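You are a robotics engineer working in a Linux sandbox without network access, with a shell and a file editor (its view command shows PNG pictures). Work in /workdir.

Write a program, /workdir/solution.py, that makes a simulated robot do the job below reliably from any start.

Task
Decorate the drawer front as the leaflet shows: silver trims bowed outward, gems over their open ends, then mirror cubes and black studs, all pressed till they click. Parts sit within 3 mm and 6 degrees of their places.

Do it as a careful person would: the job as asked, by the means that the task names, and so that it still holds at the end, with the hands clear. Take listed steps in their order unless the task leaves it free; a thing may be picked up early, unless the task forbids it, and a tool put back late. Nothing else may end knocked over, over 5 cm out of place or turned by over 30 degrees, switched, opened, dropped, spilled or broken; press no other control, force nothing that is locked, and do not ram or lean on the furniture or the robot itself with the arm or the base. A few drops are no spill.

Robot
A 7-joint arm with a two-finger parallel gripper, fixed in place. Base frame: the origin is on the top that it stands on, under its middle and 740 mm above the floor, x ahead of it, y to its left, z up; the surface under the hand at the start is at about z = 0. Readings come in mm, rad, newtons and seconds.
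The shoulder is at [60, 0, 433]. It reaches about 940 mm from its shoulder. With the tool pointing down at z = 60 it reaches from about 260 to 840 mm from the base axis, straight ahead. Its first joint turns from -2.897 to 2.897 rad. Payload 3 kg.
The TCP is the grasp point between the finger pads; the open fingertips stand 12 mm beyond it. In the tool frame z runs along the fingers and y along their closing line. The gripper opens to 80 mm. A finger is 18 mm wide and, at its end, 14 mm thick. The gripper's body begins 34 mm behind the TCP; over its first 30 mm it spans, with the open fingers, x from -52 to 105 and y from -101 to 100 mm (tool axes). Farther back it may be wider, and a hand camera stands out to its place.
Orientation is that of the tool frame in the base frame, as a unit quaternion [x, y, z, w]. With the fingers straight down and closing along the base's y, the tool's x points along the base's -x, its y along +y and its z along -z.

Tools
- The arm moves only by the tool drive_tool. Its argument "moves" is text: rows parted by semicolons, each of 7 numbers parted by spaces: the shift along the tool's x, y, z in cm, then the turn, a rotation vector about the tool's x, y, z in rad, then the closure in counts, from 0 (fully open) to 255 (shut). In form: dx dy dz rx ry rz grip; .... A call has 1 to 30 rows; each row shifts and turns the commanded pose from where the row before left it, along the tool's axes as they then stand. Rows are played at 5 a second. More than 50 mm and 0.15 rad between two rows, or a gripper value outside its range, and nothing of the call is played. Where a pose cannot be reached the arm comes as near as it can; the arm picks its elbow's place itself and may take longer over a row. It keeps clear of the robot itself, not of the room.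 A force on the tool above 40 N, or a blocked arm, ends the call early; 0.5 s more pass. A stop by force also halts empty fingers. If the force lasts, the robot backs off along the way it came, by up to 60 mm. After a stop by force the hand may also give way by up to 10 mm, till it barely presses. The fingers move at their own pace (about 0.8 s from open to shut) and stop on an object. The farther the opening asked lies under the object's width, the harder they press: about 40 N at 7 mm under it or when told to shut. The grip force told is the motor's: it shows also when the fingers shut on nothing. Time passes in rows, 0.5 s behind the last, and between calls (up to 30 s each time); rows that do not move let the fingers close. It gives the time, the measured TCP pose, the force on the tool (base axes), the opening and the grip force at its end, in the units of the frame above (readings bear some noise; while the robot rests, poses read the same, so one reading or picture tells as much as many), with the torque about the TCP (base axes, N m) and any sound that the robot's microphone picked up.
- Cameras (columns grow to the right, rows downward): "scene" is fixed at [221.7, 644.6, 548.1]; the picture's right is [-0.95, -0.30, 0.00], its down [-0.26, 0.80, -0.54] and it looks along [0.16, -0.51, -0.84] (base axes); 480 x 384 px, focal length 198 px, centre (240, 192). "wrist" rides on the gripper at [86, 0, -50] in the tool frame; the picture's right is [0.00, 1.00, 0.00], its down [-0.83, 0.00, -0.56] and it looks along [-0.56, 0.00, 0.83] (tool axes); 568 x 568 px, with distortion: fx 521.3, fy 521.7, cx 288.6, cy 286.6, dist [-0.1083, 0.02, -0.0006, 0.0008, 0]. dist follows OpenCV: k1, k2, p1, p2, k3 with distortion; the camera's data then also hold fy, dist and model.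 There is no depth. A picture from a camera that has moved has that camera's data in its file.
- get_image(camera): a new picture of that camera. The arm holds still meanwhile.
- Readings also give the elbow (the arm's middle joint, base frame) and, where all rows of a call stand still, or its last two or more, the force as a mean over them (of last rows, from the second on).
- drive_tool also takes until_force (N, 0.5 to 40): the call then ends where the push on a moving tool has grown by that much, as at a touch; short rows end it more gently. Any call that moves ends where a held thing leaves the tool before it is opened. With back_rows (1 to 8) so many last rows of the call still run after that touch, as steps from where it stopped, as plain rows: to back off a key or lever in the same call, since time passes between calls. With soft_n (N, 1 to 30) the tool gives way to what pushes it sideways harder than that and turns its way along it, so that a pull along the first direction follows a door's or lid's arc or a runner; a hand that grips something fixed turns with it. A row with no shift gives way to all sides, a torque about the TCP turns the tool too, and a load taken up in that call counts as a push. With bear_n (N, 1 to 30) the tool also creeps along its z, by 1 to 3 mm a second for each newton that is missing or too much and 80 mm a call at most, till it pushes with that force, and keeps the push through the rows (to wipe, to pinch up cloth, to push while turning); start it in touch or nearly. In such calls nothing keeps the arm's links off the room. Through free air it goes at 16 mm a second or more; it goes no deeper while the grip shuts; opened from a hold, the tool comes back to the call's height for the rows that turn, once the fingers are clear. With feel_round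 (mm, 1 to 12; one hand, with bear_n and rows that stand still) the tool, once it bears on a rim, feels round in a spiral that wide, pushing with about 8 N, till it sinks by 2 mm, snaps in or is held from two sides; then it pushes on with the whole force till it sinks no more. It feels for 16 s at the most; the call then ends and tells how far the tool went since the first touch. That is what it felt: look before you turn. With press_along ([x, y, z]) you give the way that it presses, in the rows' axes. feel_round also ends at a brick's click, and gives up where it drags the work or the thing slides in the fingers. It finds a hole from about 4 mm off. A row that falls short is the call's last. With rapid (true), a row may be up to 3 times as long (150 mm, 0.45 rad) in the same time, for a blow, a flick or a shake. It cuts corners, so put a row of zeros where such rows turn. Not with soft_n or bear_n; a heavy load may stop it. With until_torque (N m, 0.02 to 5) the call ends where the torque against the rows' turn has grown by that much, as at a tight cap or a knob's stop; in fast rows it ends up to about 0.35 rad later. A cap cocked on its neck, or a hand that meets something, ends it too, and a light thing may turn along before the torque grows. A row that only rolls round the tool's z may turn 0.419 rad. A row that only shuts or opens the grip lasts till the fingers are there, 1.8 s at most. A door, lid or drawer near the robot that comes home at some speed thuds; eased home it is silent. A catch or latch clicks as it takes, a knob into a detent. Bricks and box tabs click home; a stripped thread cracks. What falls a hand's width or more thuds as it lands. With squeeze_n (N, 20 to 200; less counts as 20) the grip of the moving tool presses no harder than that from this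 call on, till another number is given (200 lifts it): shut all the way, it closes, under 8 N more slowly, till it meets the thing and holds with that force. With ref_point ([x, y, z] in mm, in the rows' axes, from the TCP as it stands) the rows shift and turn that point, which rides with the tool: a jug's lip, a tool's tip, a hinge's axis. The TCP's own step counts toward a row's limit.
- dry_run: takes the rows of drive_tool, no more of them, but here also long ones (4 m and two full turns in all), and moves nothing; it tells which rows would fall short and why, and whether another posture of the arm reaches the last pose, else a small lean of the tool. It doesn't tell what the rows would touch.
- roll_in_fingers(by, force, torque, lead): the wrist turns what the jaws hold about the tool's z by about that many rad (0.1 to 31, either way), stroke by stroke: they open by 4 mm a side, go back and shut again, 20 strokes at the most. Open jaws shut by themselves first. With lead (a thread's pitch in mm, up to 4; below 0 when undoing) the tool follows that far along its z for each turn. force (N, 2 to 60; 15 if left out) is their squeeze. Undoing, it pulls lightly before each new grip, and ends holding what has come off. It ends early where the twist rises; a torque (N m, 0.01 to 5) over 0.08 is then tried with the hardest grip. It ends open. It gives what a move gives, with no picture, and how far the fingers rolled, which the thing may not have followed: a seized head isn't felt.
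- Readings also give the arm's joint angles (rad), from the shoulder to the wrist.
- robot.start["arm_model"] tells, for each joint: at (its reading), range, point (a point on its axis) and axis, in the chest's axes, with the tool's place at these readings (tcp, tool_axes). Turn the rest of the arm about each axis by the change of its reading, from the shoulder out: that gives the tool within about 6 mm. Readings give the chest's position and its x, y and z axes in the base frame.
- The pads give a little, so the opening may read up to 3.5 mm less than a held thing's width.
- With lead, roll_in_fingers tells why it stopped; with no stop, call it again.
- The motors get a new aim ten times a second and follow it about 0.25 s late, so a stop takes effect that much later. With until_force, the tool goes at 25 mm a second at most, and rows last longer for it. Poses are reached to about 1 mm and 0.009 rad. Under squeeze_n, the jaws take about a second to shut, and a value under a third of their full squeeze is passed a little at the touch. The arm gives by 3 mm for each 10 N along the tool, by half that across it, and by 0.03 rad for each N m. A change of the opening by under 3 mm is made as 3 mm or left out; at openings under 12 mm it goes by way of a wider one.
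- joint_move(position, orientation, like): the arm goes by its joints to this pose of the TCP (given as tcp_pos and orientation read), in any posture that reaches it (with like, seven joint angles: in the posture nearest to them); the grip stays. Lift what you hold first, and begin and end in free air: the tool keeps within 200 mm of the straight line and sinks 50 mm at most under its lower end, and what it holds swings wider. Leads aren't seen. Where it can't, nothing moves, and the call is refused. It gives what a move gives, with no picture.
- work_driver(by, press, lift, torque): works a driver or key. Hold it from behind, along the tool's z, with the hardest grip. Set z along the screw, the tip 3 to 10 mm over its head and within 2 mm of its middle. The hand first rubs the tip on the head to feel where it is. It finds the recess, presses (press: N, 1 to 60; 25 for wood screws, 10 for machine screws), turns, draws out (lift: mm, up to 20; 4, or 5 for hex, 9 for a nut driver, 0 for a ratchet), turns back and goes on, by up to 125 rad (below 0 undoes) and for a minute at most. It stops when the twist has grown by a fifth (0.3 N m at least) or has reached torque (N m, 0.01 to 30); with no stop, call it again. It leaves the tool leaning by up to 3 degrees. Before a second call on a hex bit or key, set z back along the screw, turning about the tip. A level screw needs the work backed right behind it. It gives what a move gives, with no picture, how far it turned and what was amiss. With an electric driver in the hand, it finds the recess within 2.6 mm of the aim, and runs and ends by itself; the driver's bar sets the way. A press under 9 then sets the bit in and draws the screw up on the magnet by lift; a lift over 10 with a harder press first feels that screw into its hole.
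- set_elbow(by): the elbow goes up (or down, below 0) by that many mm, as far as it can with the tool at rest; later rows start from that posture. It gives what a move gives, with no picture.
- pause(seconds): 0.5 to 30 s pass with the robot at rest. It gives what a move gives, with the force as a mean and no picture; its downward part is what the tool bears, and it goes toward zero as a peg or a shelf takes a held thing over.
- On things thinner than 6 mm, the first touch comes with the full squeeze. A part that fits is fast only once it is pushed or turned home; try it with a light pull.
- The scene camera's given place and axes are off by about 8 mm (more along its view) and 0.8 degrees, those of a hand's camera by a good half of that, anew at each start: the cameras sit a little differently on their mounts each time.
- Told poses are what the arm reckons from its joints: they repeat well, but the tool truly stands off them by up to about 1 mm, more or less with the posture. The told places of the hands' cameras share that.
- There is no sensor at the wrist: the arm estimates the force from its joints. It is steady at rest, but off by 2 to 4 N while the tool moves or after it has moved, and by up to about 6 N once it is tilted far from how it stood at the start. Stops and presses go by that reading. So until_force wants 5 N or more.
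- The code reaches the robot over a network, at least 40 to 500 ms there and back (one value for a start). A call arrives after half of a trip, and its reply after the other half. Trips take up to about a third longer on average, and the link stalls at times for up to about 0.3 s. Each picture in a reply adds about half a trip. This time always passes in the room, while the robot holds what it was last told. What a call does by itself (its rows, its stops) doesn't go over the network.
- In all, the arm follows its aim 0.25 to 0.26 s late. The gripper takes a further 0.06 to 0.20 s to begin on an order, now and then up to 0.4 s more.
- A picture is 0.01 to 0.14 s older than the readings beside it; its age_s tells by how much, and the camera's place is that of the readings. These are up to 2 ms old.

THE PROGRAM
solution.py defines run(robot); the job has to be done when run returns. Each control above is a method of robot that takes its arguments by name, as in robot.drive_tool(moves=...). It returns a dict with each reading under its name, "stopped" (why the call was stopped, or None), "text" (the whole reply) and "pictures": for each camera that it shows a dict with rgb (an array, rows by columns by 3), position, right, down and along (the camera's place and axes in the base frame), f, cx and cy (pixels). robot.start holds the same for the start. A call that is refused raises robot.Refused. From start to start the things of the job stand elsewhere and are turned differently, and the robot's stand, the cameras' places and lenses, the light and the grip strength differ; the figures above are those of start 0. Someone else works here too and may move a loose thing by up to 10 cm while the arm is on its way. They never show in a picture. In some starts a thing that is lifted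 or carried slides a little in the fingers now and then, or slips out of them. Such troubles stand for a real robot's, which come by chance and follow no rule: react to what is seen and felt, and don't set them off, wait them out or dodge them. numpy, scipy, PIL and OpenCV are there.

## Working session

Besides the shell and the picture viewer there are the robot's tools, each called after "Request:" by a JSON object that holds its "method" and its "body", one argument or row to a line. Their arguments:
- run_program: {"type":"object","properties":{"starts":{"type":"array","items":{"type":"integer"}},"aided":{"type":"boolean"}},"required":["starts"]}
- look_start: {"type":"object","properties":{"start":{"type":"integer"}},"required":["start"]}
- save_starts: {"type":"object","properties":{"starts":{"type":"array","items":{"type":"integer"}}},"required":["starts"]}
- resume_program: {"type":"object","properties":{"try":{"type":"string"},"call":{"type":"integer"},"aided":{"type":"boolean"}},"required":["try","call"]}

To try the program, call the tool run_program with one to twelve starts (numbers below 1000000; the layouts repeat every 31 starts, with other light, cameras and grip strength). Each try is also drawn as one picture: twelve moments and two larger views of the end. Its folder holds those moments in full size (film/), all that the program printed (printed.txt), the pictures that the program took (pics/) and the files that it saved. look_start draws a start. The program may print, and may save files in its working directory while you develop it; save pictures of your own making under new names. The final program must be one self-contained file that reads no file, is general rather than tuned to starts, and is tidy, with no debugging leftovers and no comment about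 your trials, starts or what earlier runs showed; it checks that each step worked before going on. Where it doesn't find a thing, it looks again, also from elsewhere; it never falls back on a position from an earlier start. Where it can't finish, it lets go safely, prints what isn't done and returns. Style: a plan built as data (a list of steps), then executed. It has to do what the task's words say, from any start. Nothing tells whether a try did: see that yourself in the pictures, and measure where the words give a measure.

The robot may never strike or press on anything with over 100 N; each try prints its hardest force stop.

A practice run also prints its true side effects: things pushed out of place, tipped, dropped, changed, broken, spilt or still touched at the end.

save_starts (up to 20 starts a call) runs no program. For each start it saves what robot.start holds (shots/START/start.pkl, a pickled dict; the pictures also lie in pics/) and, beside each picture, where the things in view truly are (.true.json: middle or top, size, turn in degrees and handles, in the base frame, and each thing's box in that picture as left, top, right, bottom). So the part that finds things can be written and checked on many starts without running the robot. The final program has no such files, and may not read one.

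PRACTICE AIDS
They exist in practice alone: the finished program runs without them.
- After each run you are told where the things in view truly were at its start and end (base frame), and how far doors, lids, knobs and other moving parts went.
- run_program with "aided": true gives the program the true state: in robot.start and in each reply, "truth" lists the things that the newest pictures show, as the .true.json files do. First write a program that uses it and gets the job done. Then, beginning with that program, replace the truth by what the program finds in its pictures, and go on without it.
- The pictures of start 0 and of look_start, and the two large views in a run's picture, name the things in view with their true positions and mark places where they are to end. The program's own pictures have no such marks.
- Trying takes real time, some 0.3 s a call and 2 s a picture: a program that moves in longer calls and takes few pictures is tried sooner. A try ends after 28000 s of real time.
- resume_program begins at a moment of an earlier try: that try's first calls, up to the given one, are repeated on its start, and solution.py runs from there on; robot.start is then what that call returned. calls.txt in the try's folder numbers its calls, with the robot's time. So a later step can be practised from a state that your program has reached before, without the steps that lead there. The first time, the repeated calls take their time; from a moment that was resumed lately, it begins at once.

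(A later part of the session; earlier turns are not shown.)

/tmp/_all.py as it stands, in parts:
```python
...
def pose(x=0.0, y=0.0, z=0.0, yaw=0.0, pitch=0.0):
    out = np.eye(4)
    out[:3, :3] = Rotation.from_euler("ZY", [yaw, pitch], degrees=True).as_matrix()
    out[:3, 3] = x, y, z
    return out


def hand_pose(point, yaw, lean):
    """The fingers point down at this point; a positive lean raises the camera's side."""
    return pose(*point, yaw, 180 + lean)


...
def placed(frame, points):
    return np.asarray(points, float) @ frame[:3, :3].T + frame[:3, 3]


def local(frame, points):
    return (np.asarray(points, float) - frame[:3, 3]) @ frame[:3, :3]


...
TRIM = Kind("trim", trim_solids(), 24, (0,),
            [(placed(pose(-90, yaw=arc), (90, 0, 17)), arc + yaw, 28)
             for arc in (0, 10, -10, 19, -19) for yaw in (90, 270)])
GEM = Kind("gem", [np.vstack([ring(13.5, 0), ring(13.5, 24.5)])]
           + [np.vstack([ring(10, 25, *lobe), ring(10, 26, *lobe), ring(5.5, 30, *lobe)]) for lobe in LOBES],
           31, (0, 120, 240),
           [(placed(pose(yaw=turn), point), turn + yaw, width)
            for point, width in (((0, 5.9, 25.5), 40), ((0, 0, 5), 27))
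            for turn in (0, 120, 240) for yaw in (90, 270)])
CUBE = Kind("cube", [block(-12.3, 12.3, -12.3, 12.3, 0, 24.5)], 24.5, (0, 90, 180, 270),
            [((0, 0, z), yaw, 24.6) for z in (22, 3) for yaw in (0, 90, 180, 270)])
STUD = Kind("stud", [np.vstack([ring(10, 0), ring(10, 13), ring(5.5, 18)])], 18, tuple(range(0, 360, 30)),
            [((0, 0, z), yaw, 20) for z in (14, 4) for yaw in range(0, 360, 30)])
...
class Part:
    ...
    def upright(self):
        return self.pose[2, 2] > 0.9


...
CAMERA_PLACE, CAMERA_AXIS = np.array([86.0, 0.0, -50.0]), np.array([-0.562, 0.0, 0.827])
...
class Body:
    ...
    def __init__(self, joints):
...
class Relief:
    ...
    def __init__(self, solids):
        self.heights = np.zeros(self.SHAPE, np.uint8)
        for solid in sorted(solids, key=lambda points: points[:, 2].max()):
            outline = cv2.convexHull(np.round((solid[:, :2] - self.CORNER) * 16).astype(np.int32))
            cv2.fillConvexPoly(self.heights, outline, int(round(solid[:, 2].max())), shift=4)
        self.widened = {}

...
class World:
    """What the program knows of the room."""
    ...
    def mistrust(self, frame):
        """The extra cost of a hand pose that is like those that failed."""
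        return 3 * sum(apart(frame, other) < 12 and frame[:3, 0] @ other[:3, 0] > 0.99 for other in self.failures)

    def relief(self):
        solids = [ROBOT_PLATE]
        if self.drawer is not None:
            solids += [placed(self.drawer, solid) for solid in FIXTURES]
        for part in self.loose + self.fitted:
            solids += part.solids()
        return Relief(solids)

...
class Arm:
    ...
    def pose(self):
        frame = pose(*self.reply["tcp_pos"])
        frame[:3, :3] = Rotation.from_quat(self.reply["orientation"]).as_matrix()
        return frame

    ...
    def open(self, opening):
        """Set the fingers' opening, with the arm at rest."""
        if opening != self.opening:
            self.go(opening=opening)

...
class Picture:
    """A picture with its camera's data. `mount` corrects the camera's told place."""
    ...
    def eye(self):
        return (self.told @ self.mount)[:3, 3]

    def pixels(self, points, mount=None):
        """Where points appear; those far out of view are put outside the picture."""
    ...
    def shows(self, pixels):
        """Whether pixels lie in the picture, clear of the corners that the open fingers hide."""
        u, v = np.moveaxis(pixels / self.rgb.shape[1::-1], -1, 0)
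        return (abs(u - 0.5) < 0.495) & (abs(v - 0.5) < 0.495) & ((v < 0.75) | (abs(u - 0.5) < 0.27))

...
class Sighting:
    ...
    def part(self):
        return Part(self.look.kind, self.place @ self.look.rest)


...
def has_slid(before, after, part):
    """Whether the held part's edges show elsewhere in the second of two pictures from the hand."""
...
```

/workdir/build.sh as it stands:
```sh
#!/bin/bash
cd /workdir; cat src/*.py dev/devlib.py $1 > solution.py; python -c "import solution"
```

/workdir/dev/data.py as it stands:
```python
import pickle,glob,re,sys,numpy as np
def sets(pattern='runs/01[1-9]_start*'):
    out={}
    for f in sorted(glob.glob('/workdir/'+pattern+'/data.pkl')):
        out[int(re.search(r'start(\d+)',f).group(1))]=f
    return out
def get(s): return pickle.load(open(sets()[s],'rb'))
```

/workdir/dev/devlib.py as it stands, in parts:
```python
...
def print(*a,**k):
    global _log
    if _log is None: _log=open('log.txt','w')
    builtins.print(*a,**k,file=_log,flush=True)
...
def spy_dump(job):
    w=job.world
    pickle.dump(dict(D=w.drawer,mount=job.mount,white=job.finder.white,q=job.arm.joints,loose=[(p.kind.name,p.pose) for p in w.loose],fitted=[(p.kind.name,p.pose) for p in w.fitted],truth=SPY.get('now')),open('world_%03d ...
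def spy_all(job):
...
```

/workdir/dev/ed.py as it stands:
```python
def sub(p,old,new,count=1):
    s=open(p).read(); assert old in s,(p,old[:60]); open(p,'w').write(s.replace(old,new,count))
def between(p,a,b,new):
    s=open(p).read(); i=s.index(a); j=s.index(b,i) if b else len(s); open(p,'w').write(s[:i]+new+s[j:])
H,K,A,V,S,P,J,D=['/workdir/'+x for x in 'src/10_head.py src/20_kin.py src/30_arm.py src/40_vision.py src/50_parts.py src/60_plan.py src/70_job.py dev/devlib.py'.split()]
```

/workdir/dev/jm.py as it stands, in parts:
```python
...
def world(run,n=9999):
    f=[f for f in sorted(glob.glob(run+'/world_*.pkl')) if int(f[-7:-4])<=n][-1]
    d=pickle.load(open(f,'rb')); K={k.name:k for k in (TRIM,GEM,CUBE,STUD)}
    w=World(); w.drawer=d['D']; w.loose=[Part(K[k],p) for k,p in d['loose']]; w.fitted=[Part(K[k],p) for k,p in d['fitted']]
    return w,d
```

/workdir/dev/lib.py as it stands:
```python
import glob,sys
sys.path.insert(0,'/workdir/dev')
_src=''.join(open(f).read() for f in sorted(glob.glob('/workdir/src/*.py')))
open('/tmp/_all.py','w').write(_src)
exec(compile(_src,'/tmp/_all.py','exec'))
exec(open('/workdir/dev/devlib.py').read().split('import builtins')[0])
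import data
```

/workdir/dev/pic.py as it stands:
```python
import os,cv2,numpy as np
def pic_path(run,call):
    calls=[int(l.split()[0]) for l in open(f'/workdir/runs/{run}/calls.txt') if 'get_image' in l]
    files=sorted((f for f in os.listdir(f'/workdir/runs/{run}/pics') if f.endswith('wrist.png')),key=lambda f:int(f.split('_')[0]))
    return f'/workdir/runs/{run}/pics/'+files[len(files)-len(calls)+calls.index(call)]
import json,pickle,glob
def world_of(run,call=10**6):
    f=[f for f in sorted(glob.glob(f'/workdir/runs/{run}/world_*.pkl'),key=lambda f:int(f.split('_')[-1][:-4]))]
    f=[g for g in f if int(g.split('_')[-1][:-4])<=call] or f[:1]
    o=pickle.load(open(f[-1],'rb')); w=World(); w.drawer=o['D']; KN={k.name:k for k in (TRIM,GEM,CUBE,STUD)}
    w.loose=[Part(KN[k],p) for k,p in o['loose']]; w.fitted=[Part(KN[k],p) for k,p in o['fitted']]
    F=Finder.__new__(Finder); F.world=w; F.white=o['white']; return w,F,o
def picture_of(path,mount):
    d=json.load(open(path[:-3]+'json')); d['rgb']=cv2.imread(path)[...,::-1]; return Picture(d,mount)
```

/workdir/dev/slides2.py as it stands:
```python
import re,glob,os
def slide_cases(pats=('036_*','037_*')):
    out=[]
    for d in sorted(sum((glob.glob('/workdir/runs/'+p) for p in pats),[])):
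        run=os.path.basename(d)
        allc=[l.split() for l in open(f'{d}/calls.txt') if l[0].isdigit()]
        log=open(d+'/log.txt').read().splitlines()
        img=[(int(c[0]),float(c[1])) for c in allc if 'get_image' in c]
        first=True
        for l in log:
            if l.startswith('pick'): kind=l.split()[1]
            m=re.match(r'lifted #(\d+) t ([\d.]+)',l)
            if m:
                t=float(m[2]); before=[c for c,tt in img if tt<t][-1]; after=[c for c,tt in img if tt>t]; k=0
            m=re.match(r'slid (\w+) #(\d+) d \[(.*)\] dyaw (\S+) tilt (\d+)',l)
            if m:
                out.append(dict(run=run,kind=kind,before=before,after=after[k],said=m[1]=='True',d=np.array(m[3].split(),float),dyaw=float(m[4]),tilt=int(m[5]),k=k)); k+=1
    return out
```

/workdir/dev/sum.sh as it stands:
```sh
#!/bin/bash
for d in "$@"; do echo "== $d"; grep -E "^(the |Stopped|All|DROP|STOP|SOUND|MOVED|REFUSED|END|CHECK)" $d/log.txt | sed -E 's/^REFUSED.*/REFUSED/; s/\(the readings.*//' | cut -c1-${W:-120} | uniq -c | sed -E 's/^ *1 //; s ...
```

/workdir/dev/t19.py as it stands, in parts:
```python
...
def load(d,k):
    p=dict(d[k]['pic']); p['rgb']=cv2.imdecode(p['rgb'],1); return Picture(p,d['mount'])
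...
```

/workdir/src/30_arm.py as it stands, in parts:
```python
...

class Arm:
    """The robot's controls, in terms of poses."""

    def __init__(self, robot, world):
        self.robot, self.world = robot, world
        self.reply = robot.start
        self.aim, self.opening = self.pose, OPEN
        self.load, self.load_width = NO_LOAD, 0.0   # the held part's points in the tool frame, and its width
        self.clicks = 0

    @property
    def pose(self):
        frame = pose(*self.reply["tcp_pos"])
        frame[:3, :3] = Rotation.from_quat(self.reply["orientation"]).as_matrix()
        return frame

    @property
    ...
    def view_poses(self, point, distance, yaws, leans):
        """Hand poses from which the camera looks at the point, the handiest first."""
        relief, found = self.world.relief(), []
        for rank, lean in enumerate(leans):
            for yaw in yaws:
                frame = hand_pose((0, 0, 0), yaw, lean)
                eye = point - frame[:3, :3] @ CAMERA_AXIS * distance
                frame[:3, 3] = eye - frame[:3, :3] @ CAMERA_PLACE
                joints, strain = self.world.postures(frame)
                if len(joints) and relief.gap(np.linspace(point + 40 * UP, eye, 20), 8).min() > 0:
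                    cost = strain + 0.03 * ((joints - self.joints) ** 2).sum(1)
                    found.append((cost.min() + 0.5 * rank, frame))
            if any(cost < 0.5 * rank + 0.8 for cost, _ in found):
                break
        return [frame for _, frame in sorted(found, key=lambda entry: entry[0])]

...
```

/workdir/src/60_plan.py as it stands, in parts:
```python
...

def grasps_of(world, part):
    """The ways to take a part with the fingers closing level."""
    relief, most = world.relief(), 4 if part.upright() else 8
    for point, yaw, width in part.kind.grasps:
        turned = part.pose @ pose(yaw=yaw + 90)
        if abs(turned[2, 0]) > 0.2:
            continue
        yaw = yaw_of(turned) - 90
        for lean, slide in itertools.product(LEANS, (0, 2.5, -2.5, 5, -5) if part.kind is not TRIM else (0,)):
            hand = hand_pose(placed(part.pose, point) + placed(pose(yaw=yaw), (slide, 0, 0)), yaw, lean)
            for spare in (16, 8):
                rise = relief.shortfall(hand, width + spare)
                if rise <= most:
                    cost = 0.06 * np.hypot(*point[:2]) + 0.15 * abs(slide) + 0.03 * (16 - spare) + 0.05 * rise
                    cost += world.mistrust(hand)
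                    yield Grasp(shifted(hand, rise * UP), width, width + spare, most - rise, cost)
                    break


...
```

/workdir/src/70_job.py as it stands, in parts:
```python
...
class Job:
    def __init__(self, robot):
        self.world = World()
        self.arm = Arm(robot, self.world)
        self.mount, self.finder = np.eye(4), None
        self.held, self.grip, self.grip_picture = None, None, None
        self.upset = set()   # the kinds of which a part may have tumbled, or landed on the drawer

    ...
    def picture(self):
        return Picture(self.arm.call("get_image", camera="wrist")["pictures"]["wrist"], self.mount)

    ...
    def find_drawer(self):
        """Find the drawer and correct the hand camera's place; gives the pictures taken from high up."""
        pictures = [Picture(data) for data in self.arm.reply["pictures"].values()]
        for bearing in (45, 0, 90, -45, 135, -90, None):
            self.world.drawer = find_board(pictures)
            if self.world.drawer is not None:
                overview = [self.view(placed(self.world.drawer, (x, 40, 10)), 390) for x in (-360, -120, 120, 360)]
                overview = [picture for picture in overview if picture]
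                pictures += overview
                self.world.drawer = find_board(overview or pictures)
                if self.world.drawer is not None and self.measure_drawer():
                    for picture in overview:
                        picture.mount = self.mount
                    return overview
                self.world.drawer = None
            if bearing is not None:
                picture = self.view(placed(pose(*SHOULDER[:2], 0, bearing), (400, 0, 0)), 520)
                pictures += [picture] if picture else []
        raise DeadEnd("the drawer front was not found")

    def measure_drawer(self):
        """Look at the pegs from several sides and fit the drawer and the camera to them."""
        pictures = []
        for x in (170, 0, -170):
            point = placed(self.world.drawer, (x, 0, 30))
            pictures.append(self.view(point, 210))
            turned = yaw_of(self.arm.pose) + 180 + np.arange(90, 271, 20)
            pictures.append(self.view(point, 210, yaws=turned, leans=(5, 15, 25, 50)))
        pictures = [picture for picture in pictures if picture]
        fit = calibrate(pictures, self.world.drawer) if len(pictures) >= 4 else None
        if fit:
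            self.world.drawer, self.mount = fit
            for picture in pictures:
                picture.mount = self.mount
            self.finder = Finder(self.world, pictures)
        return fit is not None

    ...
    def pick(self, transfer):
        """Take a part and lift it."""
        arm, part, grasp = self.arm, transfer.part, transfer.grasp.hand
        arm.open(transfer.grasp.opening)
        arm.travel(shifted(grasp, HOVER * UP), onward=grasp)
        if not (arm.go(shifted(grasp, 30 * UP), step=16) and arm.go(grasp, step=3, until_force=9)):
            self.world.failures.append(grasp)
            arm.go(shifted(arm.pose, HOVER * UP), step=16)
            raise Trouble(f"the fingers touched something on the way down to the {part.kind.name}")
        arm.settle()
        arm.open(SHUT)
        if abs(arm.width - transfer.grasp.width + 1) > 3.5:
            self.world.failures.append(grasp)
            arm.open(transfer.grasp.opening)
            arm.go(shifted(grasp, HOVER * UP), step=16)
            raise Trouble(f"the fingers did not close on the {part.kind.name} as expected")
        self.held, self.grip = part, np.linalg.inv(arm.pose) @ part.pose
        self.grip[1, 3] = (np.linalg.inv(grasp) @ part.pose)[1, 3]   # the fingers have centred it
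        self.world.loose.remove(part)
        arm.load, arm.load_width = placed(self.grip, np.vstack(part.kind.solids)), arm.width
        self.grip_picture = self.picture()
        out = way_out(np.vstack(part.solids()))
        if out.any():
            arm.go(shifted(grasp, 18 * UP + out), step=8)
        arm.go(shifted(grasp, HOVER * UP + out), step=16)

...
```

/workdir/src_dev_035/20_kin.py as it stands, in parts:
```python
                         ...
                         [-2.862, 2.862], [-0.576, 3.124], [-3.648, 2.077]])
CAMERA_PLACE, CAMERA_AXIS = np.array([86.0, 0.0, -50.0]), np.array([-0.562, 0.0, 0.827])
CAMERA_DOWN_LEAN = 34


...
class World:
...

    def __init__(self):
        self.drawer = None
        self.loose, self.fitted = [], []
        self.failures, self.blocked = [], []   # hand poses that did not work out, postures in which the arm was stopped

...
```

```bash
cd /workdir && grep -E "^(STEP|pick|slid|the |DROP|Stopped)" runs/037_start31/log.txt | cut -c1-150 | head -70; head -30 runs/037_start31/calls.txt | cut -c1-160; ls runs/037_start31 runs/037_start31/pics | head -30
```

```text
STEP the right trim 71.8
pick trim [252.52 -60.08  27.73] yaw 194 z [-0.43 -0.11 -0.9 ] open 44
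slid True #46 d [-0.73 -1.73  0.53] dyaw 1.2 tilt 0
the right trim: the trim has slid in the fingers
pick trim [ 320.15 -145.1    27.35] yaw 335 z [-0.31  0.14 -0.94] open 44
slid False #74 d [-1.29 -0.5   0.6 ] dyaw 0.2 tilt 0
STEP the left trim 185.9
pick trim [234.51 537.44  27.  ] yaw 356 z [ 0. -0. -1.] open 44
slid False #111 d [ 0.74  0.6  -0.  ] dyaw -1.0 tilt 0
STEP the far right gem 265.6
pick gem [440.43 -32.37  39.5 ] yaw 33 z [ 0.  0. -1.] open 56
slid False #156 d [ 0.92  0.51 -0.09] dyaw -0.2 tilt 0
STEP the near right gem 306.5
pick gem [416.13 -93.2   35.5 ] yaw 153 z [-0.16  0.08 -0.98] open 56
slid True #179 d [-1.09 -0.01 -0.59] dyaw 0.2 tilt 1
the near right gem: the gem has slid in the fingers
pick gem [392.75 159.42  36.88] yaw 302 z [ 0.09 -0.15 -0.98] open 56
slid True #209 d [ 0.29 -0.34 -0.59] dyaw 0.1 tilt 0
the near right gem: the gem has slid in the fingers
pick gem [392.71 159.96  36.88] yaw 302 z [ 0.09 -0.15 -0.98] open 56
slid True #244 d [-0.81 -3.4  -2.71] dyaw 32.1 tilt 4
the near right gem: the gem has slid in the fingers
DROP call 245 drive_tool 474.5 [202.9, 82.5, 105.0] 17.4
the near right gem: the part slipped out of the fingers
pick gem [389.94 440.01  35.5 ] yaw 55 z [ 0.1   0.14 -0.98] open 56
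slid True #374 d [ 0.4  -0.48  0.71] dyaw -0.2 tilt 0
the near right gem: the gem has slid in the fingers
pick gem [391.63 159.12  35.5 ] yaw 326 z [ 0.14 -0.1  -0.98] open 56
the near right gem: something is in the way
pick gem [392.86 168.05  35.5 ] yaw 207 z [-0.15 -0.08 -0.98] open 56
slid True #437 d [-0.46  0.3  -0.4 ] dyaw -0.2 tilt 1
the near right gem: the gem has slid in the fingers
pick gem [387.86 220.62  35.5 ] yaw 220 z [-0.13 -0.11 -0.98] open 56
slid True #470 d [-2.42 -1.22 -0.48] dyaw 13.2 tilt 2
the near right gem: the gem has slid in the fingers
pick gem [398.18 149.36  35.5 ] yaw 86 z [ 0.01  0.17 -0.98] open 56
slid True #499 d [ 0.76  0.67 -0.4 ] dyaw -1.0 tilt 1
the near right gem: the gem has slid in the fingers
pick gem [390.89 158.6   35.5 ] yaw 326 z [ 0.14 -0.1  -0.98] open 56
slid True #529 d [ 0.08  0.49 -0.38] dyaw -0.0 tilt 0
the near right gem: the gem has slid in the fingers
pick gem [391.64 158.91  35.5 ] yaw 326 z [ 0.14 -0.1  -0.98] open 56
slid True #559 d [ 0.44  0.61 -0.39] dyaw -0.2 tilt 1
the near right gem: the gem has slid in the fingers
pick gem [386.44 219.63  35.5 ] yaw 206 z [-0.16 -0.08 -0.98] open 56
slid True #587 d [-0.83  1.19 -0.29] dyaw -8.0 tilt 1
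the near right gem: the gem has slid in the fingers
pick gem [391.91 158.12  35.5 ] yaw 318 z [ 0.13 -0.12 -0.98] open 56
slid True #616 d [ 0.34 -0.76 -0.47] dyaw 0.1 tilt 1
the near right gem: the gem has slid in the fingers
pick gem [392.02 161.17  35.5 ] yaw 321 z [ 0.13 -0.11 -0.98] open 56
slid True #653 d [ 0.29 -0.28 -0.38] dyaw -0.2 tilt 0
the near right gem: the gem has slid in the fingers
pick gem [391.83 159.5   35.5 ] yaw 321 z [ 0.13 -0.11 -0.98] open 56
slid True #683 d [ 0.26 -0.9  -1.1 ] dyaw 1.0 tilt 5
the near right gem: the gem has slid in the fingers
pick gem [392.74 163.08  35.5 ] yaw 324 z [ 0.14 -0.1  -0.98] open 56
slid True #713 d [ 0.5  -0.36  0.7 ] dyaw 0.0 tilt 0
the near right gem: the gem has slid in the fingers
Stopped: the near right gem could not be fitted. Not done: the near right gem, the far left gem, the near left gem, the right cube, the left cube, the
1 2.4 s joint_move
2 4.5 s joint_move
3 6.2 s joint_move
4 6.3 s get_image
5 9.0 s joint_move
6 9.2 s get_image
7 11.1 s joint_move
8 11.2 s get_image
9 13.4 s joint_move
10 13.5 s get_image
11 16.2 s joint_move
12 16.4 s get_image
13 18.4 s joint_move
14 18.6 s get_image
15 20.5 s joint_move
16 20.6 s get_image
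17 23.1 s joint_move
18 23.2 s get_image
19 25.9 s joint_move
20 26.0 s get_image
21 28.7 s joint_move
22 28.9 s get_image
23 51.8 s joint_move
24 54.7 s joint_move
25 54.8 s get_image
26 61.8 s joint_move
27 64.5 s joint_move
28 64.6 s get_image
29 71.8 s joint_move
30 71.9 s get_image
runs/037_start31:
calls.txt
film
film.png
log.txt
pics
printed.txt
solution.py
world_030.pkl
world_046.pkl
world_179.pkl
world_209.pkl
world_244.pkl
world_245.pkl
world_374.pkl
world_408.pkl
world_437.pkl
world_470.pkl
world_499.pkl
world_529.pkl
world_559.pkl
world_587.pkl
world_616.pkl
world_653.pkl
world_683.pkl
world_713.pkl

runs/037_start31/pics:
000_scene.json
000_scene.png
```

```bash
cd /workdir && cat > dev/share.py <<'EOF'
exec(open('/workdir/dev/lib.py').read()); exec(open('/workdir/dev/pic.py').read()); exec(open('/workdir/dev/slides2.py').read())
# share of the held part's top that the hand camera shows, per pick, from the logged grasp
KN={k.name:k for k in (TRIM,GEM,CUBE,STUD)}
rows=[]
for d in sorted(glob.glob('/workdir/runs/03[567]_*')):
    run=os.path.basename(d); w,F,o=world_of(run,0)
    s=json.load(open(d+'/pics/000_wrist.json')); s['rgb']=np.zeros((568,568,3)); cam=Picture(s,o['mount'])
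    print(run,o['mount'][:3,3].round(1),(Rotation.from_matrix(o['mount'][:3,:3]).as_rotvec(degrees=True)).round(1), cam.focal.round(), cam.centre.round(), (np.linalg.inv(pose(0,0,0))@cam.told)[:3,3].round(0))
EOF
python dev/share.py; cat runs/037_start31/pics/000_wrist.json
```

```text
035_start19 [-1.1 -0.5 -6.4] [-0.2  0.3 -0.1] [521. 522.] [289. 287.] [321. 383. 347.]
035_start22 [-0.3  3.2 -3.5] [-0.2  0.8 -0.3] [521. 522.] [289. 287.] [-69. 402. 339.]
035_start27 [-1.2  3.6  6.9] [-0.6  0.1  0.1] [521. 522.] [289. 287.] [357. 341. 369.]
035_start28 [ 2.1 -3.5 -4.7] [ 0.4 -0.1 -0.4] [521. 522.] [289. 287.] [186. 453. 402.]
035_start29 [ 1.3  0.4 10.3] [-0.1  0.3 -0. ] [521. 522.] [289. 287.] [-150.  525.  336.]
035_start30 [2.2 1.  6.1] [0.  0.3 0. ] [521. 522.] [289. 287.] [ -1. 378. 355.]
036_start32 [ 2.  -5.5  3.3] [-0.1 -0.4  0.5] [521. 522.] [289. 287.] [-166.  537.  306.]
036_start35 [ 1.4 -0.2  4.1] [ 0.1 -0.1  0. ] [521. 522.] [289. 287.] [382. 126. 370.]
036_start39 [ -2.5  -2.  -12.3] [0.  0.8 0.4] [521. 522.] [289. 287.] [103. 459. 328.]
036_start44 [ 1.6 -1.2  2.5] [0.4 0.3 0.7] [521. 522.] [289. 287.] [424. 231. 351.]
036_start45 [ 3.1 -1.3 -3.5] [ 0.2 -0.5  0.6] [521. 522.] [289. 287.] [246. 277. 325.]
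036_start46 [ 3.3  1.6 -2.3] [-0.4  0.5  0.1] [521. 522.] [289. 287.] [ 80. 412. 314.]
036_start51 [-3.4 -0.3  0. ] [-0.4 -0.2  0.3] [521. 522.] [289. 287.] [380. 129. 399.]
036_start56 [ 2.5 -4.1 -1.8] [-0.6  0.3  0.1] [521. 522.] [289. 287.] [212. 309. 374.]
037_start31 [-0.9 -8.3  8.2] [-0.  -0.3  0.5] [521. 522.] [289. 287.] [406.  90. 316.]
037_start33 [5.3 1.4 2.5] [ 0.1 -0.4 -0. ] [521. 522.] [289. 287.] [160. 320. 399.]
037_start34 [3.  0.3 1.2] [-0.2  0.4  0.5] [521. 522.] [289. 287.] [455. -43. 306.]
037_start36 [-4.4  1.6  3.1] [-0.4  0.2  0.4] [521. 522.] [289. 287.] [228. 367. 324.]
037_start37 [-0.3 -0.7 -6.7] [-0.1 -0.3 -0. ] [521. 522.] [289. 287.] [287. 343. 316.]
037_start38 [-2.6 -8.3  0.3] [ 0.2  0.5 -0.1] [521. 522.] [289. 287.] [279. 352. 357.]
037_start40 [-7.8  3.4 -5.6] [-0.7  1.6 -0.1] [521. 522.] [289. 287.] [-136.  496.  304.]
037_start41 [-1.4 -3.  -6.5] [-0.2  0.7 -0.3] [521. 522.] [289. 287.] [347. 353. 394.]
037_start42 [-2.4 -2.6 13.1] [-0.   0.2 -0.1] [521. 522.] [289. 287.] [162. 427. 387.]
037_start43 [ 0.1  1.9 -2. ] [-0.4  0.5  0.5] [521. 522.] [289. 287.] [368. 325. 344.]
037_start47 [ 1.1 -0.6 -1.5] [-0.9  0.4  0.5] [521. 522.] [289. 287.] [395.  59. 363.]
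037_start48 [-0.3  2.9 -0.8] [-0.1  0.2  0.1] [521. 522.] [289. 287.] [368. 171. 303.]
{"position": [406.3, 90.5, 316.4], "right": [0.001, 1.0, 0.0002], "down": [0.8276, -0.0009, 0.5613], "along": [0.5613, -0.0004, -0.8276], "f": 521.3, "cx": 288.6, "cy": 286.6, "fy": 521.7, "dist": [-0.1083, 0.02, -0.0006, 0.0008, 0], "model": "radial", "age_s": 0.101}
```

```bash
cd /workdir && cat > dev/share.py <<'EOF'
exec(open('/workdir/dev/lib.py').read()); exec(open('/workdir/dev/pic.py').read())
for run in ('037_start31','037_start38','037_start42','036_start39','037_start43','037_start33'):
    w,F,o=world_of(run,0); d='/workdir/runs/'+run
    s=json.load(open(d+'/pics/000_wrist.json')); s['rgb']=np.zeros((568,568,3)); cam=Picture(s,o['mount'])
    cam.told=np.eye(4); cam.told[:3]=np.array([[0,1,0],[-.8276,0,-.5613],[-.5613,0,.8276],[86,0,-50]]).T
    print(run,o['mount'][:3,3].round(1))
    for kind,gs in ((TRIM,(0,1,4,8)),(GEM,(0,1,6,7)),(CUBE,(0,4)),(STUD,(0,12))):
        pts=np.vstack(kind.solids); pts=pts[pts[:,2]>kind.height-7]
        for g in gs:
            point,yaw,width=kind.grasps[g]
            out=[]
            for lean in (-26,-20,-10,0,10,20,30,43):
                hand=hand_pose(np.array(point)+(0,0,0),yaw,lean)
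                out.append(cam.shows(cam.pixels(local(hand,pts))).mean())
            print('  ',kind.name,np.round(point,0),yaw,np.round(out,2))
EOF
python dev/share.py | head -54
```

```text
037_start31 [-0.9 -8.3  8.2]
   trim [ 0.  0. 17.] 90 [0.   0.   0.03 0.09 0.22 0.31 0.44 0.44]
   trim [ 0.  0. 17.] 270 [0.   0.   0.03 0.09 0.25 0.31 0.44 0.44]
   trim [ -1. -16.  17.] 80 [0.   0.   0.   0.03 0.16 0.19 0.25 0.25]
   trim [ -5. -29.  17.] 71 [0.   0.   0.   0.03 0.06 0.06 0.12 0.12]
   gem [ 0.  6. 26.] 90 [0.   0.   0.12 0.2  0.3  0.42 0.45 0.48]
   gem [ 0.  6. 26.] 270 [0.   0.   0.   0.   0.04 0.1  0.12 0.14]
   gem [0. 0. 5.] 90 [0.   0.   0.   0.   0.   0.   0.04 0.12]
   gem [0. 0. 5.] 270 [0.  0.  0.  0.  0.  0.  0.  0.1]
   cube [ 0  0 22] 0 [0.  0.  0.  0.  0.  0.5 0.5 0.5]
   cube [0 0 3] 0 [0. 0. 0. 0. 0. 0. 0. 0.]
   stud [ 0  0 14] 0 [0.   0.   0.   0.   0.12 0.12 0.12 0.18]
   stud [0 0 4] 0 [0.   0.   0.   0.   0.   0.   0.   0.08]
037_start38 [-2.6 -8.3  0.3]
   trim [ 0.  0. 17.] 90 [0.   0.   0.09 0.22 0.25 0.44 0.44 0.44]
   trim [ 0.  0. 17.] 270 [0.   0.   0.09 0.25 0.31 0.44 0.44 0.44]
   trim [ -1. -16.  17.] 80 [0.   0.   0.03 0.16 0.16 0.25 0.31 0.31]
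   trim [ -5. -29.  17.] 71 [0.   0.   0.   0.06 0.12 0.12 0.12 0.12]
   gem [ 0.  6. 26.] 90 [0.   0.14 0.34 0.46 0.5  0.52 0.54 0.58]
   gem [ 0.  6. 26.] 270 [0.   0.   0.12 0.16 0.18 0.18 0.21 0.26]
   gem [0. 0. 5.] 90 [0.   0.   0.   0.   0.   0.   0.07 0.19]
   gem [0. 0. 5.] 270 [0.   0.   0.   0.   0.   0.   0.02 0.18]
   cube [ 0  0 22] 0 [0.  0.  0.  0.5 0.5 0.5 0.5 0.5]
   cube [0 0 3] 0 [0.  0.  0.  0.  0.  0.  0.  0.5]
   stud [ 0  0 14] 0 [0.   0.   0.18 0.22 0.22 0.22 0.25 0.35]
   stud [0 0 4] 0 [0.   0.   0.   0.   0.   0.   0.08 0.18]
037_start42 [-2.4 -2.6 13.1]
   trim [ 0.  0. 17.] 90 [0.   0.   0.09 0.16 0.22 0.38 0.44 0.44]
   trim [ 0.  0. 17.] 270 [0.   0.   0.09 0.22 0.31 0.44 0.44 0.44]
   trim [ -1. -16.  17.] 80 [0.   0.   0.03 0.09 0.12 0.25 0.25 0.31]
   trim [ -5. -29.  17.] 71 [0.   0.   0.   0.   0.03 0.12 0.12 0.12]
   gem [ 0.  6. 26.] 90 [0.   0.07 0.24 0.44 0.5  0.5  0.5  0.55]
   gem [ 0.  6. 26.] 270 [0.   0.   0.04 0.14 0.16 0.16 0.18 0.22]
   gem [0. 0. 5.] 90 [0.   0.   0.   0.   0.   0.   0.07 0.18]
   gem [0. 0. 5.] 270 [0.   0.   0.   0.   0.   0.   0.   0.14]
   cube [ 0  0 22] 0 [0.  0.  0.  0.5 0.5 0.5 0.5 0.5]
   cube [0 0 3] 0 [0.  0.  0.  0.  0.  0.  0.  0.5]
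   stud [ 0  0 14] 0 [0.   0.   0.12 0.18 0.18 0.2  0.22 0.3 ]
   stud [0 0 4] 0 [0.   0.   0.   0.   0.   0.   0.08 0.12]
036_start39 [ -2.5  -2.  -12.3]
   trim [ 0.  0. 17.] 90 [0.91 0.66 0.5  0.56 0.56 0.56 0.56 0.56]
   trim [ 0.  0. 17.] 270 [0.97 0.66 0.56 0.56 0.56 0.56 0.56 0.56]
   trim [ -1. -16.  17.] 80 [0.97 0.59 0.41 0.44 0.44 0.44 0.44 0.44]
   trim [ -5. -29.  17.] 71 [0.97 0.5  0.31 0.25 0.25 0.25 0.25 0.25]
   gem [ 0.  6. 26.] 90 [1. 1. 1. 1. 1. 1. 1. 1.]
   gem [ 0.  6. 26.] 270 [1.   1.   0.96 0.84 0.78 0.74 0.72 0.72]
   gem [0. 0. 5.] 90 [0.   0.   0.   0.06 0.15 0.24 0.44 0.56]
   gem [0. 0. 5.] 270 [0.   0.   0.   0.   0.16 0.29 0.42 0.62]
   cube [ 0  0 22] 0 [1.  1.  1.  1.  1.  0.5 0.5 0.5]
   cube [0 0 3] 0 [0.   0.   0.   0.   0.25 0.5  0.5  0.5 ]
   stud [ 0  0 14] 0 [1. 1. 1. 1. 1. 1. 1. 1.]
   stud [0 0 4] 0 [0.5  0.38 0.32 0.32 0.5  0.6  0.68 0.85]
037_start43 [ 0.1  1.9 -2. ]
   trim [ 0.  0. 17.] 90 [0.91 0.59 0.5  0.56 0.56 0.56 0.56 0.56]
```

```bash
cd /workdir && cat > /tmp/e.py <<'EOF'
exec(open('/workdir/dev/ed.py').read())
sub(K,'''CAMERA_PLACE, CAMERA_AXIS = np.array([86.0, 0.0, -50.0]), np.array([-0.562, 0.0, 0.827])
CAMERA_DOWN_LEAN = 34
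''','')
sub(K,'''    def __init__(self):
        self.drawer = None
''','''    def __init__(self, camera):
        self.camera, self.drawer = camera, None   # the hand camera in the tool frame, and the drawer's pose
''')
sub(A,'''        relief, found = self.world.relief(), []
        for rank''','''        relief, camera, found = self.world.relief(), self.world.camera.told, []
        for rank''')
sub(A,'''                eye = point - frame[:3, :3] @ CAMERA_AXIS * distance
                frame[:3, 3] = eye - frame[:3, :3] @ CAMERA_PLACE
''','''                eye = point - frame[:3, :3] @ camera[:3, 2] * distance
                frame[:3, 3] = eye - frame[:3, :3] @ camera[:3, 3]
''')
sub(A,'''class Arm:
    """The robot's controls, in terms of poses."""
''','''def tool_pose(readings):
    frame = pose(*readings["tcp_pos"])
    frame[:3, :3] = Rotation.from_quat(readings["orientation"]).as_matrix()
    return frame


class Arm:
    """The robot's controls, in terms of poses."""
''')
sub(A,'''        frame = pose(*self.reply["tcp_pos"])
        frame[:3, :3] = Rotation.from_quat(self.reply["orientation"]).as_matrix()
        return frame
''','''        return tool_pose(self.reply)
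''')
sub(P,'''def grasps_of(world, part):
''','''def share_in_view(world, part, hand):
    """How much of a part's top the hand camera shows while it is held this way."""
    points = np.vstack(part.kind.solids)
    top = placed(part.pose, points[points[:, 2] > part.kind.height - 7])
    return world.camera.shows(world.camera.pixels(local(hand, top))).mean()


def grasps_of(world, part):
''')
sub(P,'''                    cost += world.mistrust(hand)
''','''                    cost += world.mistrust(hand) + 6 * part.upright() * max(0, 0.4 - share_in_view(world, part, hand))
''')
sub(J,'''        self.world = World()
        self.arm = Arm(robot, self.world)
        self.mount, self.finder = np.eye(4), None
''','''        camera = Picture(robot.start["pictures"]["wrist"])
        camera.told = np.linalg.inv(tool_pose(robot.start)) @ camera.told
        self.world = World(camera)
        self.arm, self.finder = Arm(robot, self.world), None
''')
sub(J,'["wrist"], self.mount)','["wrist"], self.world.camera.mount)')
sub(J,'''                        picture.mount = self.mount
                    return overview''','''                        picture.mount = self.world.camera.mount
                    return overview''')
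sub(J,'''            self.world.drawer, self.mount = fit
            for picture in pictures:
                picture.mount = self.mount
''','''            self.world.drawer, mount = fit
            for picture in pictures + [self.world.camera]:
                picture.mount = mount
''')
sub(J,'''            picture = self.picture()
            if has_slid(self.grip_picture, picture, self.held):
''','''            if has_slid(self.grip_picture, self.picture(), self.held):
                self.world.failures.append(home)
''')
sub(D,'mount=job.mount','mount=w.camera.mount')
sub('/workdir/dev/pic.py','w=World(); ','w=World(camera_of(o["mount"])); ')
open('/workdir/dev/pic.py','a').write('''
def camera_of(mount=np.eye(4)):
    s=json.load(open('/workdir/start0/pics/000_wrist.json')); s['rgb']=np.zeros((568,568,3)); cam=Picture(s,mount)
    cam.told=np.eye(4); cam.told[:3]=np.array([[0,1,0],[-.8276,0,-.5613],[-.5613,0,.8276],[86,0,-50]]).T
    return cam
''')
EOF
python /tmp/e.py && grep -n "self.mount\|job.mount\|CAMERA_" src/*.py dev/devlib.py dev/e7.py; grep -n "World()" dev/*.py; ./build.sh
```

```text
src/40_vision.py:8:        self.rgb, self.mount = np.asarray(data["rgb"], np.float32), mount
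src/40_vision.py:16:        return (self.told @ self.mount)[:3, 3]
src/40_vision.py:20:        seen = local(self.told @ (self.mount if mount is None else mount), points)
dev/drops.py:8:    w=World(); w.drawer=o['D']; ps=[unpack(p) for p in o['ref']]
dev/exp.py:2:    w=World(); a=Arm(robot,w); w.drawer=D=truth_drawer(robot.start['truth']); known=[]; merge_truth(known,robot.start['truth']); shots=[]
dev/jm.py:11:    w=World(); w.drawer=d['D']; w.loose=[Part(K[k],p) for k,p in d['loose']]; w.fitted=[Part(K[k],p) for k,p in d['fitted']]
dev/layouts.py:12:    w=World(); w.drawer=D
dev/t21.py:3:w=World(); w.drawer=pose(260,145,0,-90); rel=Relief([ROBOT_PLATE])
dev/t4.py:2:d=data.get(4); w=World(); w.drawer=truth_drawer(d['known']) if truth_drawer(d['known']) is not None else d['D']
```

Request:
{"method": "run_program", "body": {
  "starts": [31,38,42],
  "aided": true
}}

```text
start 31: the program ran to its end; ended at 804 s after 506 calls; force stops 1, the hardest at 40 N; side effects: none; picture: runs/039_start31/film.png
truly, at the start (base frame, mm): bowed trim middle [234.0, 545.0, 22.0], turned -94.0 degrees; bowed trim middle [236.0, -55.0, 22.0], turned -86.0 degrees; gem plug middle [390.0, 444.0, 25.0], turned -95.0 degrees; gem plug middle [430.0, 607.0, 25.0], turned -61.0 degrees; gem plug middle [449.0, -26.0, 25.0], turned 123.0 degrees; gem plug middle [410.0, -94.0, 25.0], turned 3.0 degrees; mirror cube middle [420.0, 510.0, 22.0], turned -121.0 degrees; mirror cube middle [401.0, 335.0, 22.0], turned 90.0 degrees; mirror cube middle [402.0, 92.0, 22.0], turned 95.0 degrees; mirror cube middle [401.0, 30.0, 22.0], turned 85.0 degrees; black gem stud middle [255.0, 654.0, 19.0], turned 57.0 degrees; leaflet middle [577.0, 245.0, 133.0],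 turned -90.0 degrees; green project board middle [305.0, 245.0, 13.0], turned -90.0 degrees; drawer front middle [260.0, 245.0, 24.0], turned -90.0 degrees
truly, at the end (base frame, mm): bowed trim middle [261.0, 417.0, 38.0], turned 89.0 degrees; bowed trim middle [261.0, 71.0, 38.0], turned -89.0 degrees; gem plug middle [321.0, 408.0, 41.0], turned -90.0 degrees; gem plug middle [193.0, 407.0, 41.0], turned -90.0 degrees; gem plug middle [326.0, 84.0, 41.0], turned 150.0 degrees; gem plug middle [198.0, 79.0, 41.0], turned 31.0 degrees; mirror cube middle [235.0, 244.0, 38.0], turned -90.0 degrees; mirror cube middle [260.0, 232.0, 38.0], turned 180.0 degrees; mirror cube middle [260.0, 257.0, 38.0], turned -180.0 degrees; mirror cube middle [285.0, 245.0, 38.0], turned 90.0 degrees; black gem stud middle [260.0, 325.0, 35.0], turned 56.0 degrees; black gem stud middle [260.0, 165.0, 35.0], turned -99.0 degrees; drawer front middle [260.0, 245.0, 24.0], turned -90.0 degrees; green project board middle [305.0, 245.0, 13.0], turned -90.0 degrees; leaflet middle [577.0, 245.0, 133.0], turned -90.0 degrees

start 38: the program ran to its end; ended at 754 s after 414 calls; force stops 0; side effects: none; picture: runs/039_start38/film.png
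truly, at the start (base frame, mm): bowed trim middle [234.0, 595.0, 22.0], turned -94.0 degrees; bowed trim middle [236.0, -5.0, 22.0], turned -86.0 degrees; gem plug middle [394.0, 296.0, 25.0], turned -140.0 degrees; gem plug middle [335.0, 715.0, 25.0], turned -2.0 degrees; gem plug middle [398.0, -10.0, 25.0], turned -146.0 degrees; gem plug middle [371.0, -112.0, 25.0], turned -111.0 degrees; mirror cube middle [416.0, 529.0, 22.0], turned 152.0 degrees; mirror cube middle [414.0, 357.0, 22.0], turned 43.0 degrees; mirror cube middle [429.0, 162.0, 22.0], turned 140.0 degrees; mirror cube middle [410.0, 105.0, 22.0], turned -83.0 degrees; black gem stud middle [251.0, 664.0, 19.0], turned 38.0 degrees; leaflet middle [577.0, 295.0, 133.0], turned -90.0 degrees; green project board middle [305.0, 295.0, 13.0], turned -90.0 degrees; drawer front middle [260.0, 295.0, 24.0], turned -90.0 degrees
truly, at the end (base frame, mm): bowed trim middle [260.0, 468.0, 38.0], turned 90.0 degrees; bowed trim middle [261.0, 123.0, 38.0], turned -90.0 degrees; gem plug middle [193.0, 133.0, 41.0], turned -90.0 degrees; gem plug middle [197.0, 456.0, 41.0], turned 30.0 degrees; gem plug middle [322.0, 133.0, 41.0], turned -90.0 degrees; gem plug middle [321.0, 459.0, 41.0], turned -90.0 degrees; mirror cube middle [286.0, 296.0, 38.0], turned 180.0 degrees; mirror cube middle [235.0, 296.0, 38.0], turned 90.0 degrees; mirror cube middle [260.0, 283.0, 38.0], turned 180.0 degrees; mirror cube middle [260.0, 308.0, 38.0], turned 0.0 degrees; black gem stud middle [260.0, 376.0, 35.0], turned 38.0 degrees; black gem stud middle [260.0, 216.0, 35.0], turned 9.0 degrees; drawer front middle [260.0, 296.0, 24.0], turned -90.0 degrees; green project board middle [305.0, 295.0, 13.0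], turned -90.0 degrees; leaflet middle [577.0, 295.0, 133.0], turned -90.0 degrees

start 42: the program ran to its end; ended at 801 s after 504 calls; force stops 0; side effects: none; picture: runs/039_start42/film.png
truly, at the start (base frame, mm): bowed trim middle [234.0, 645.0, 22.0], turned -94.0 degrees; bowed trim middle [236.0, 45.0, 22.0], turned -86.0 degrees; gem plug middle [398.0, 630.0, 25.0], turned -160.0 degrees; gem plug middle [299.0, 737.0, 25.0], turned -79.0 degrees; gem plug middle [421.0, 96.0, 25.0], turned -121.0 degrees; gem plug middle [370.0, -63.0, 25.0], turned 118.0 degrees; mirror cube middle [398.0, 570.0, 22.0], turned -159.0 degrees; mirror cube middle [393.0, 388.0, 22.0], turned -160.0 degrees; mirror cube middle [389.0, 260.0, 22.0], turned 44.0 degrees; mirror cube middle [400.0, 170.0, 22.0], turned 36.0 degrees; black gem stud middle [260.0, -6.0, 19.0], turned -47.0 degrees; drawer front middle [260.0, 345.0, 24.0], turned -90.0 degrees; green project board middle [305.0, 345.0, 13.0], turned -90.0 degrees; leaflet middle [577.0, 345.0, 133.0], turned -90.0 degrees
truly, at the end (base frame, mm): bowed trim middle [261.0, 518.0, 38.0], turned 89.0 degrees; bowed trim middle [259.0, 173.0, 38.0], turned -91.0 degrees; gem plug middle [326.0, 511.0, 41.0], turned 150.0 degrees; gem plug middle [198.0, 506.0, 41.0], turned 30.0 degrees; gem plug middle [321.0, 182.0, 41.0], turned -90.0 degrees; gem plug middle [197.0, 185.0, 41.0], turned 150.0 degrees; mirror cube middle [235.0, 346.0, 38.0], turned -180.0 degrees; mirror cube middle [260.0, 333.0, 38.0], turned -180.0 degrees; mirror cube middle [260.0, 358.0, 38.0], turned -180.0 degrees; mirror cube middle [286.0, 346.0, 38.0], turned 0.0 degrees; black gem stud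 middle [260.0, 266.0, 35.0], turned -17.0 degrees; drawer front middle [260.0, 346.0, 24.0], turned -90.0 degrees; green project board middle [305.0, 345.0, 13.0], turned -90.0 degrees; leaflet middle [577.0, 345.0, 133.0], turned -90.0 degrees
```

```bash
cd /workdir && dev/sum.sh runs/039_* | grep -v REFUSED; grep -E "^(STEP|pick|slid|the |DROP|Stopped|miss)" runs/039_start31/log.txt | cut -c1-130 | head -70
```

```text
== runs/039_start31
STOP call 52 drive_tool stopped in row 3: the force on the tool passed its limit at 40 N 
the near right gem: the gem has slid in the fingers
the near left gem: the gem has slid in the fingers
All parts are fitted.
END 798.6 calls 458 fitted 12
CHECK 12 worst off 2.5 yaw 1 z 0 tilt 0 yaws 110100000000
== runs/039_start38
the near cube: the cube has slid in the fingers
All parts are fitted.
END 748.7 calls 384 fitted 12
CHECK 12 worst off 1.6 yaw 0 z 0 tilt 0 yaws 000000000000
== runs/039_start42
DROP call 66 joint_move 123.1 [245.3, 612.1, 82.6] 0.0
the left trim: the part slipped out of the fingers
the far right gem: the gem has slid in the fingers
the far left gem: the gem has slid in the fingers
the left cube: the cube has slid in the fingers
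All parts are fitted.
END 793.5 calls 469 fitted 12
CHECK 12 worst off 1.6 yaw 1 z 0 tilt 0 yaws 110000000000
STEP the right trim 72.7
pick trim [252.18 -60.07  27.35] yaw 14 z [-0.33 -0.08 -0.94] open 44
slid False #45 d [-0.92 -1.64  0.95] dyaw 1.9 tilt 0
STEP the left trim 142.9
pick trim [234.51 537.37  27.  ] yaw 176 z [-0.  0. -1.] open 44
slid False #85 d [1.05 0.83 0.2 ] dyaw 0.3 tilt 0
STEP the far right gem 227.1
pick gem [448.18 -27.89  39.5 ] yaw 333 z [ 0. -0. -1.] open 56
slid False #134 d [ 0.08  0.69 -0.1 ] dyaw 0.2 tilt 1
STEP the near right gem 268.3
pick gem [416.15 -93.35  35.5 ] yaw 153 z [-0.16  0.08 -0.98] open 56
slid True #159 d [-0.75  0.31  0.29] dyaw -0.0 tilt 0
the near right gem: the gem has slid in the fingers
pick gem [392.88 159.    35.5 ] yaw 135 z [ 0.42 -0.43 -0.8 ] open 56
slid False #189 d [ 0.74 -0.08 -0.09] dyaw 0.8 tilt 0
STEP the far left gem 371.8
pick gem [399.13 443.7   35.5 ] yaw 355 z [-0.17  0.01 -0.98] open 56
slid False #212 d [ 0.15  0.49 -0.22] dyaw -0.6 tilt 0
STEP the near left gem 410.9
pick gem [428.5  611.68  37.75] yaw 149 z [ 0.15 -0.09 -0.98] open 56
slid True #236 d [  1.2   -1.75 -11.2 ] dyaw 3.4 tilt 13
the near left gem: the gem has slid in the fingers
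pick gem [183.85 513.33  35.5 ] yaw 214 z [-0. -0. -1.] open 56
slid False #263 d [-0.03 -0.21  0.  ] dyaw 0.2 tilt 0
miss [-0.11  0.77 10.5 ]
slid False #271 d [-0.37 -0.45 -0.4 ] dyaw -0.3 tilt 0
miss [-0.11 -1.13 12.1 ]
slid False #278 d [-0.51  0.06 -0.27] dyaw 0.2 tilt 0
STEP the right cube 524.1
pick cube [401.34 335.32  34.63] yaw 1 z [-0.17 -0.   -0.98] open 40.6
slid False #307 d [ 0.27 -0.75  0.5 ] dyaw 0.0 tilt 0
STEP the left cube 567.3
pick cube [402.43  92.06  35.78] yaw 5 z [-0.17 -0.02 -0.98] open 40.6
slid False #334 d [ 0.44 -0.35 -0.8 ] dyaw 0.0 tilt 0
STEP the far cube 606.3
pick cube [401.63  30.33  32.  ] yaw 355 z [-0.17  0.01 -0.98] open 40.6
slid False #358 d [-0.68  0.03  0.2 ] dyaw -0.0 tilt 0
STEP the near cube 650.1
pick cube [420.37 510.04  32.  ] yaw 329 z [-0.15  0.09 -0.98] open 40.6
slid False #388 d [-0.78  0.41  0.3 ] dyaw 0.1 tilt 0
miss [ 0.09  0.69 11.  ]
slid False #395 d [-0.29 -0.46 -0.  ] dyaw 0.1 tilt 0
STEP the right stud 705.6
pick stud [ 243.52 -106.81   27.89] yaw 330 z [-0.43  0.25 -0.87] open 36
slid False #422 d [-0.28 -0.14  0.38] dyaw 0.0 tilt 0
STEP the left stud 750.5
pick stud [257.5  656.16  25.  ] yaw 60 z [ 0.  0. -1.] open 36
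slid False #447 d [-0.05 -0.2   1.21] dyaw -0.0 tilt 0
```

```bash
cd /workdir && grep -E "^(slid True)" runs/039_start3[8]/log.txt runs/039_start42/log.txt | cut -c1-130; sed -n '/STEP the right trim/,/STEP the left trim/p' runs/039_start31/log.txt | grep -v JM | cut -c1-170; sed -n '/STEP the left trim/,/STEP the far right/p' runs/039_start42/log.txt | grep -v "JM\|look" | cut -c1-170 | head -20
```

```text
runs/039_start38/log.txt:slid True #286 d [-1.57 -0.49 -3.9 ] dyaw -0.2 tilt 2
runs/039_start42/log.txt:slid True #130 d [-1.45  1.39 -2.21] dyaw -15.8 tilt 2
runs/039_start42/log.txt:slid True #201 d [-1.1   0.73  0.3 ] dyaw -15.3 tilt 1
runs/039_start42/log.txt:slid True #298 d [-0.74 -0.8  -5.2 ] dyaw 0.2 tilt 2
STEP the right trim 72.7
  look 0 0.69
inspect #32 ('trim', [307.5, -23.7, 22.0], 'tilt 0') -> ('trim', [307.7, -23.8, 22.0], 'tilt 0') d [-0.14 -0.14  0.  ] dyaw 0.3 tilt 0
pick trim [252.18 -60.07  27.35] yaw 14 z [-0.33 -0.08 -0.94] open 44
lifted #39 t 89.6 [251.6, -60.3, 89.7] F [1.3, 0.2, 0.8] T [0.04, 0.01, 0.04] w 26.5 25.1 []
slid False #45 d [-0.92 -1.64  0.95] dyaw 1.9 tilt 0
STOP call 52 drive_tool stopped in row 3: the force on the tool passed its limit at 40 N (the readings are from after the stop); the commanded pose is now the measured on
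  press False #57 t 120.3 [278.2, 67.7, 40.7] F [1.0, -0.9, 30.2] T [-0.29, 0.09, 0.06] w 26.5 25.5 []
  press False #68 t 140.2 [259.8, 66.2, 64.0] F [-0.4, -0.6, 33.2] T [0.05, -0.01, 0.2] w 0.0 17.8 []
proud -0.4
STEP the left trim 142.9
STEP the left trim 102.5
inspect #57 ('trim', [-291.2, -26.2, 22.0], 'tilt 0') -> ('trim', [-292.1, -26.3, 22.0], 'tilt 0') d [-1.47 -0.43  0.  ] dyaw 0.0 tilt 0
pick trim [234.94 637.84  27.  ] yaw 176 z [ 0.17 -0.01 -0.98] open 44
lifted #65 t 121.1 [233.9, 637.0, 88.2] F [-1.5, 0.0, -0.8] T [0.09, -0.17, -0.01] w 27.6 44.1 []
DROP call 66 joint_move 123.1 [245.3, 612.1, 82.6] 0.0
the left trim: the part slipped out of the fingers
search #69 [('gem', [408.7, 107.5, 25.5], 'tilt 0'), ('gem', [251.2, 165.0, 25.5], 'tilt 0'), ('cube', [85.0, 130.0, 22.3], 'tilt 0'), ('cube', [175.0, 141.2, 22.3], 'til
drawer motion (array([0., 0.]), np.float64(-0.0))
ALL [('trim', [-273.0, -11.0, 22.0], 0), ('gem', [-391.0, 38.0, 25.0], 0), ('gem', [250.0, 160.0, 25.0], 0), ('gem', [409.0, 109.0, 25.0], 0), ('cube', [-224.0, 137.0, 22
inspect #75 ('trim', [-268.8, -13.8, 22.0], 'tilt 0') -> ('trim', [-268.2, -14.7, 22.0], 'tilt 0') d [-1.16 -0.99  0.  ] dyaw -0.5 tilt 0
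pick trim [234.92 624.6   27.  ] yaw 133 z [ 0.12 -0.13 -0.98] open 44
lifted #83 t 151.2 [235.2, 624.7, 88.6] F [-0.2, -0.3, -0.2] T [0.19, -0.04, 0.03] w 26.2 44.1 []
slid False #89 d [0.64 1.24 0.68] dyaw -0.8 tilt 1
  press False #98 t 178.3 [276.5, 524.1, 41.1] F [-1.4, -5.5, 28.8] T [-0.19, 0.1, 0.17] w 26.2 44.2 []
  press False #112 t 203.1 [261.9, 526.1, 63.3] F [-2.5, -7.1, 32.7] T [0.09, -0.41, 0.02] w 0.0 32.8 []
proud -0.1
STEP the far right gem 205.8
```

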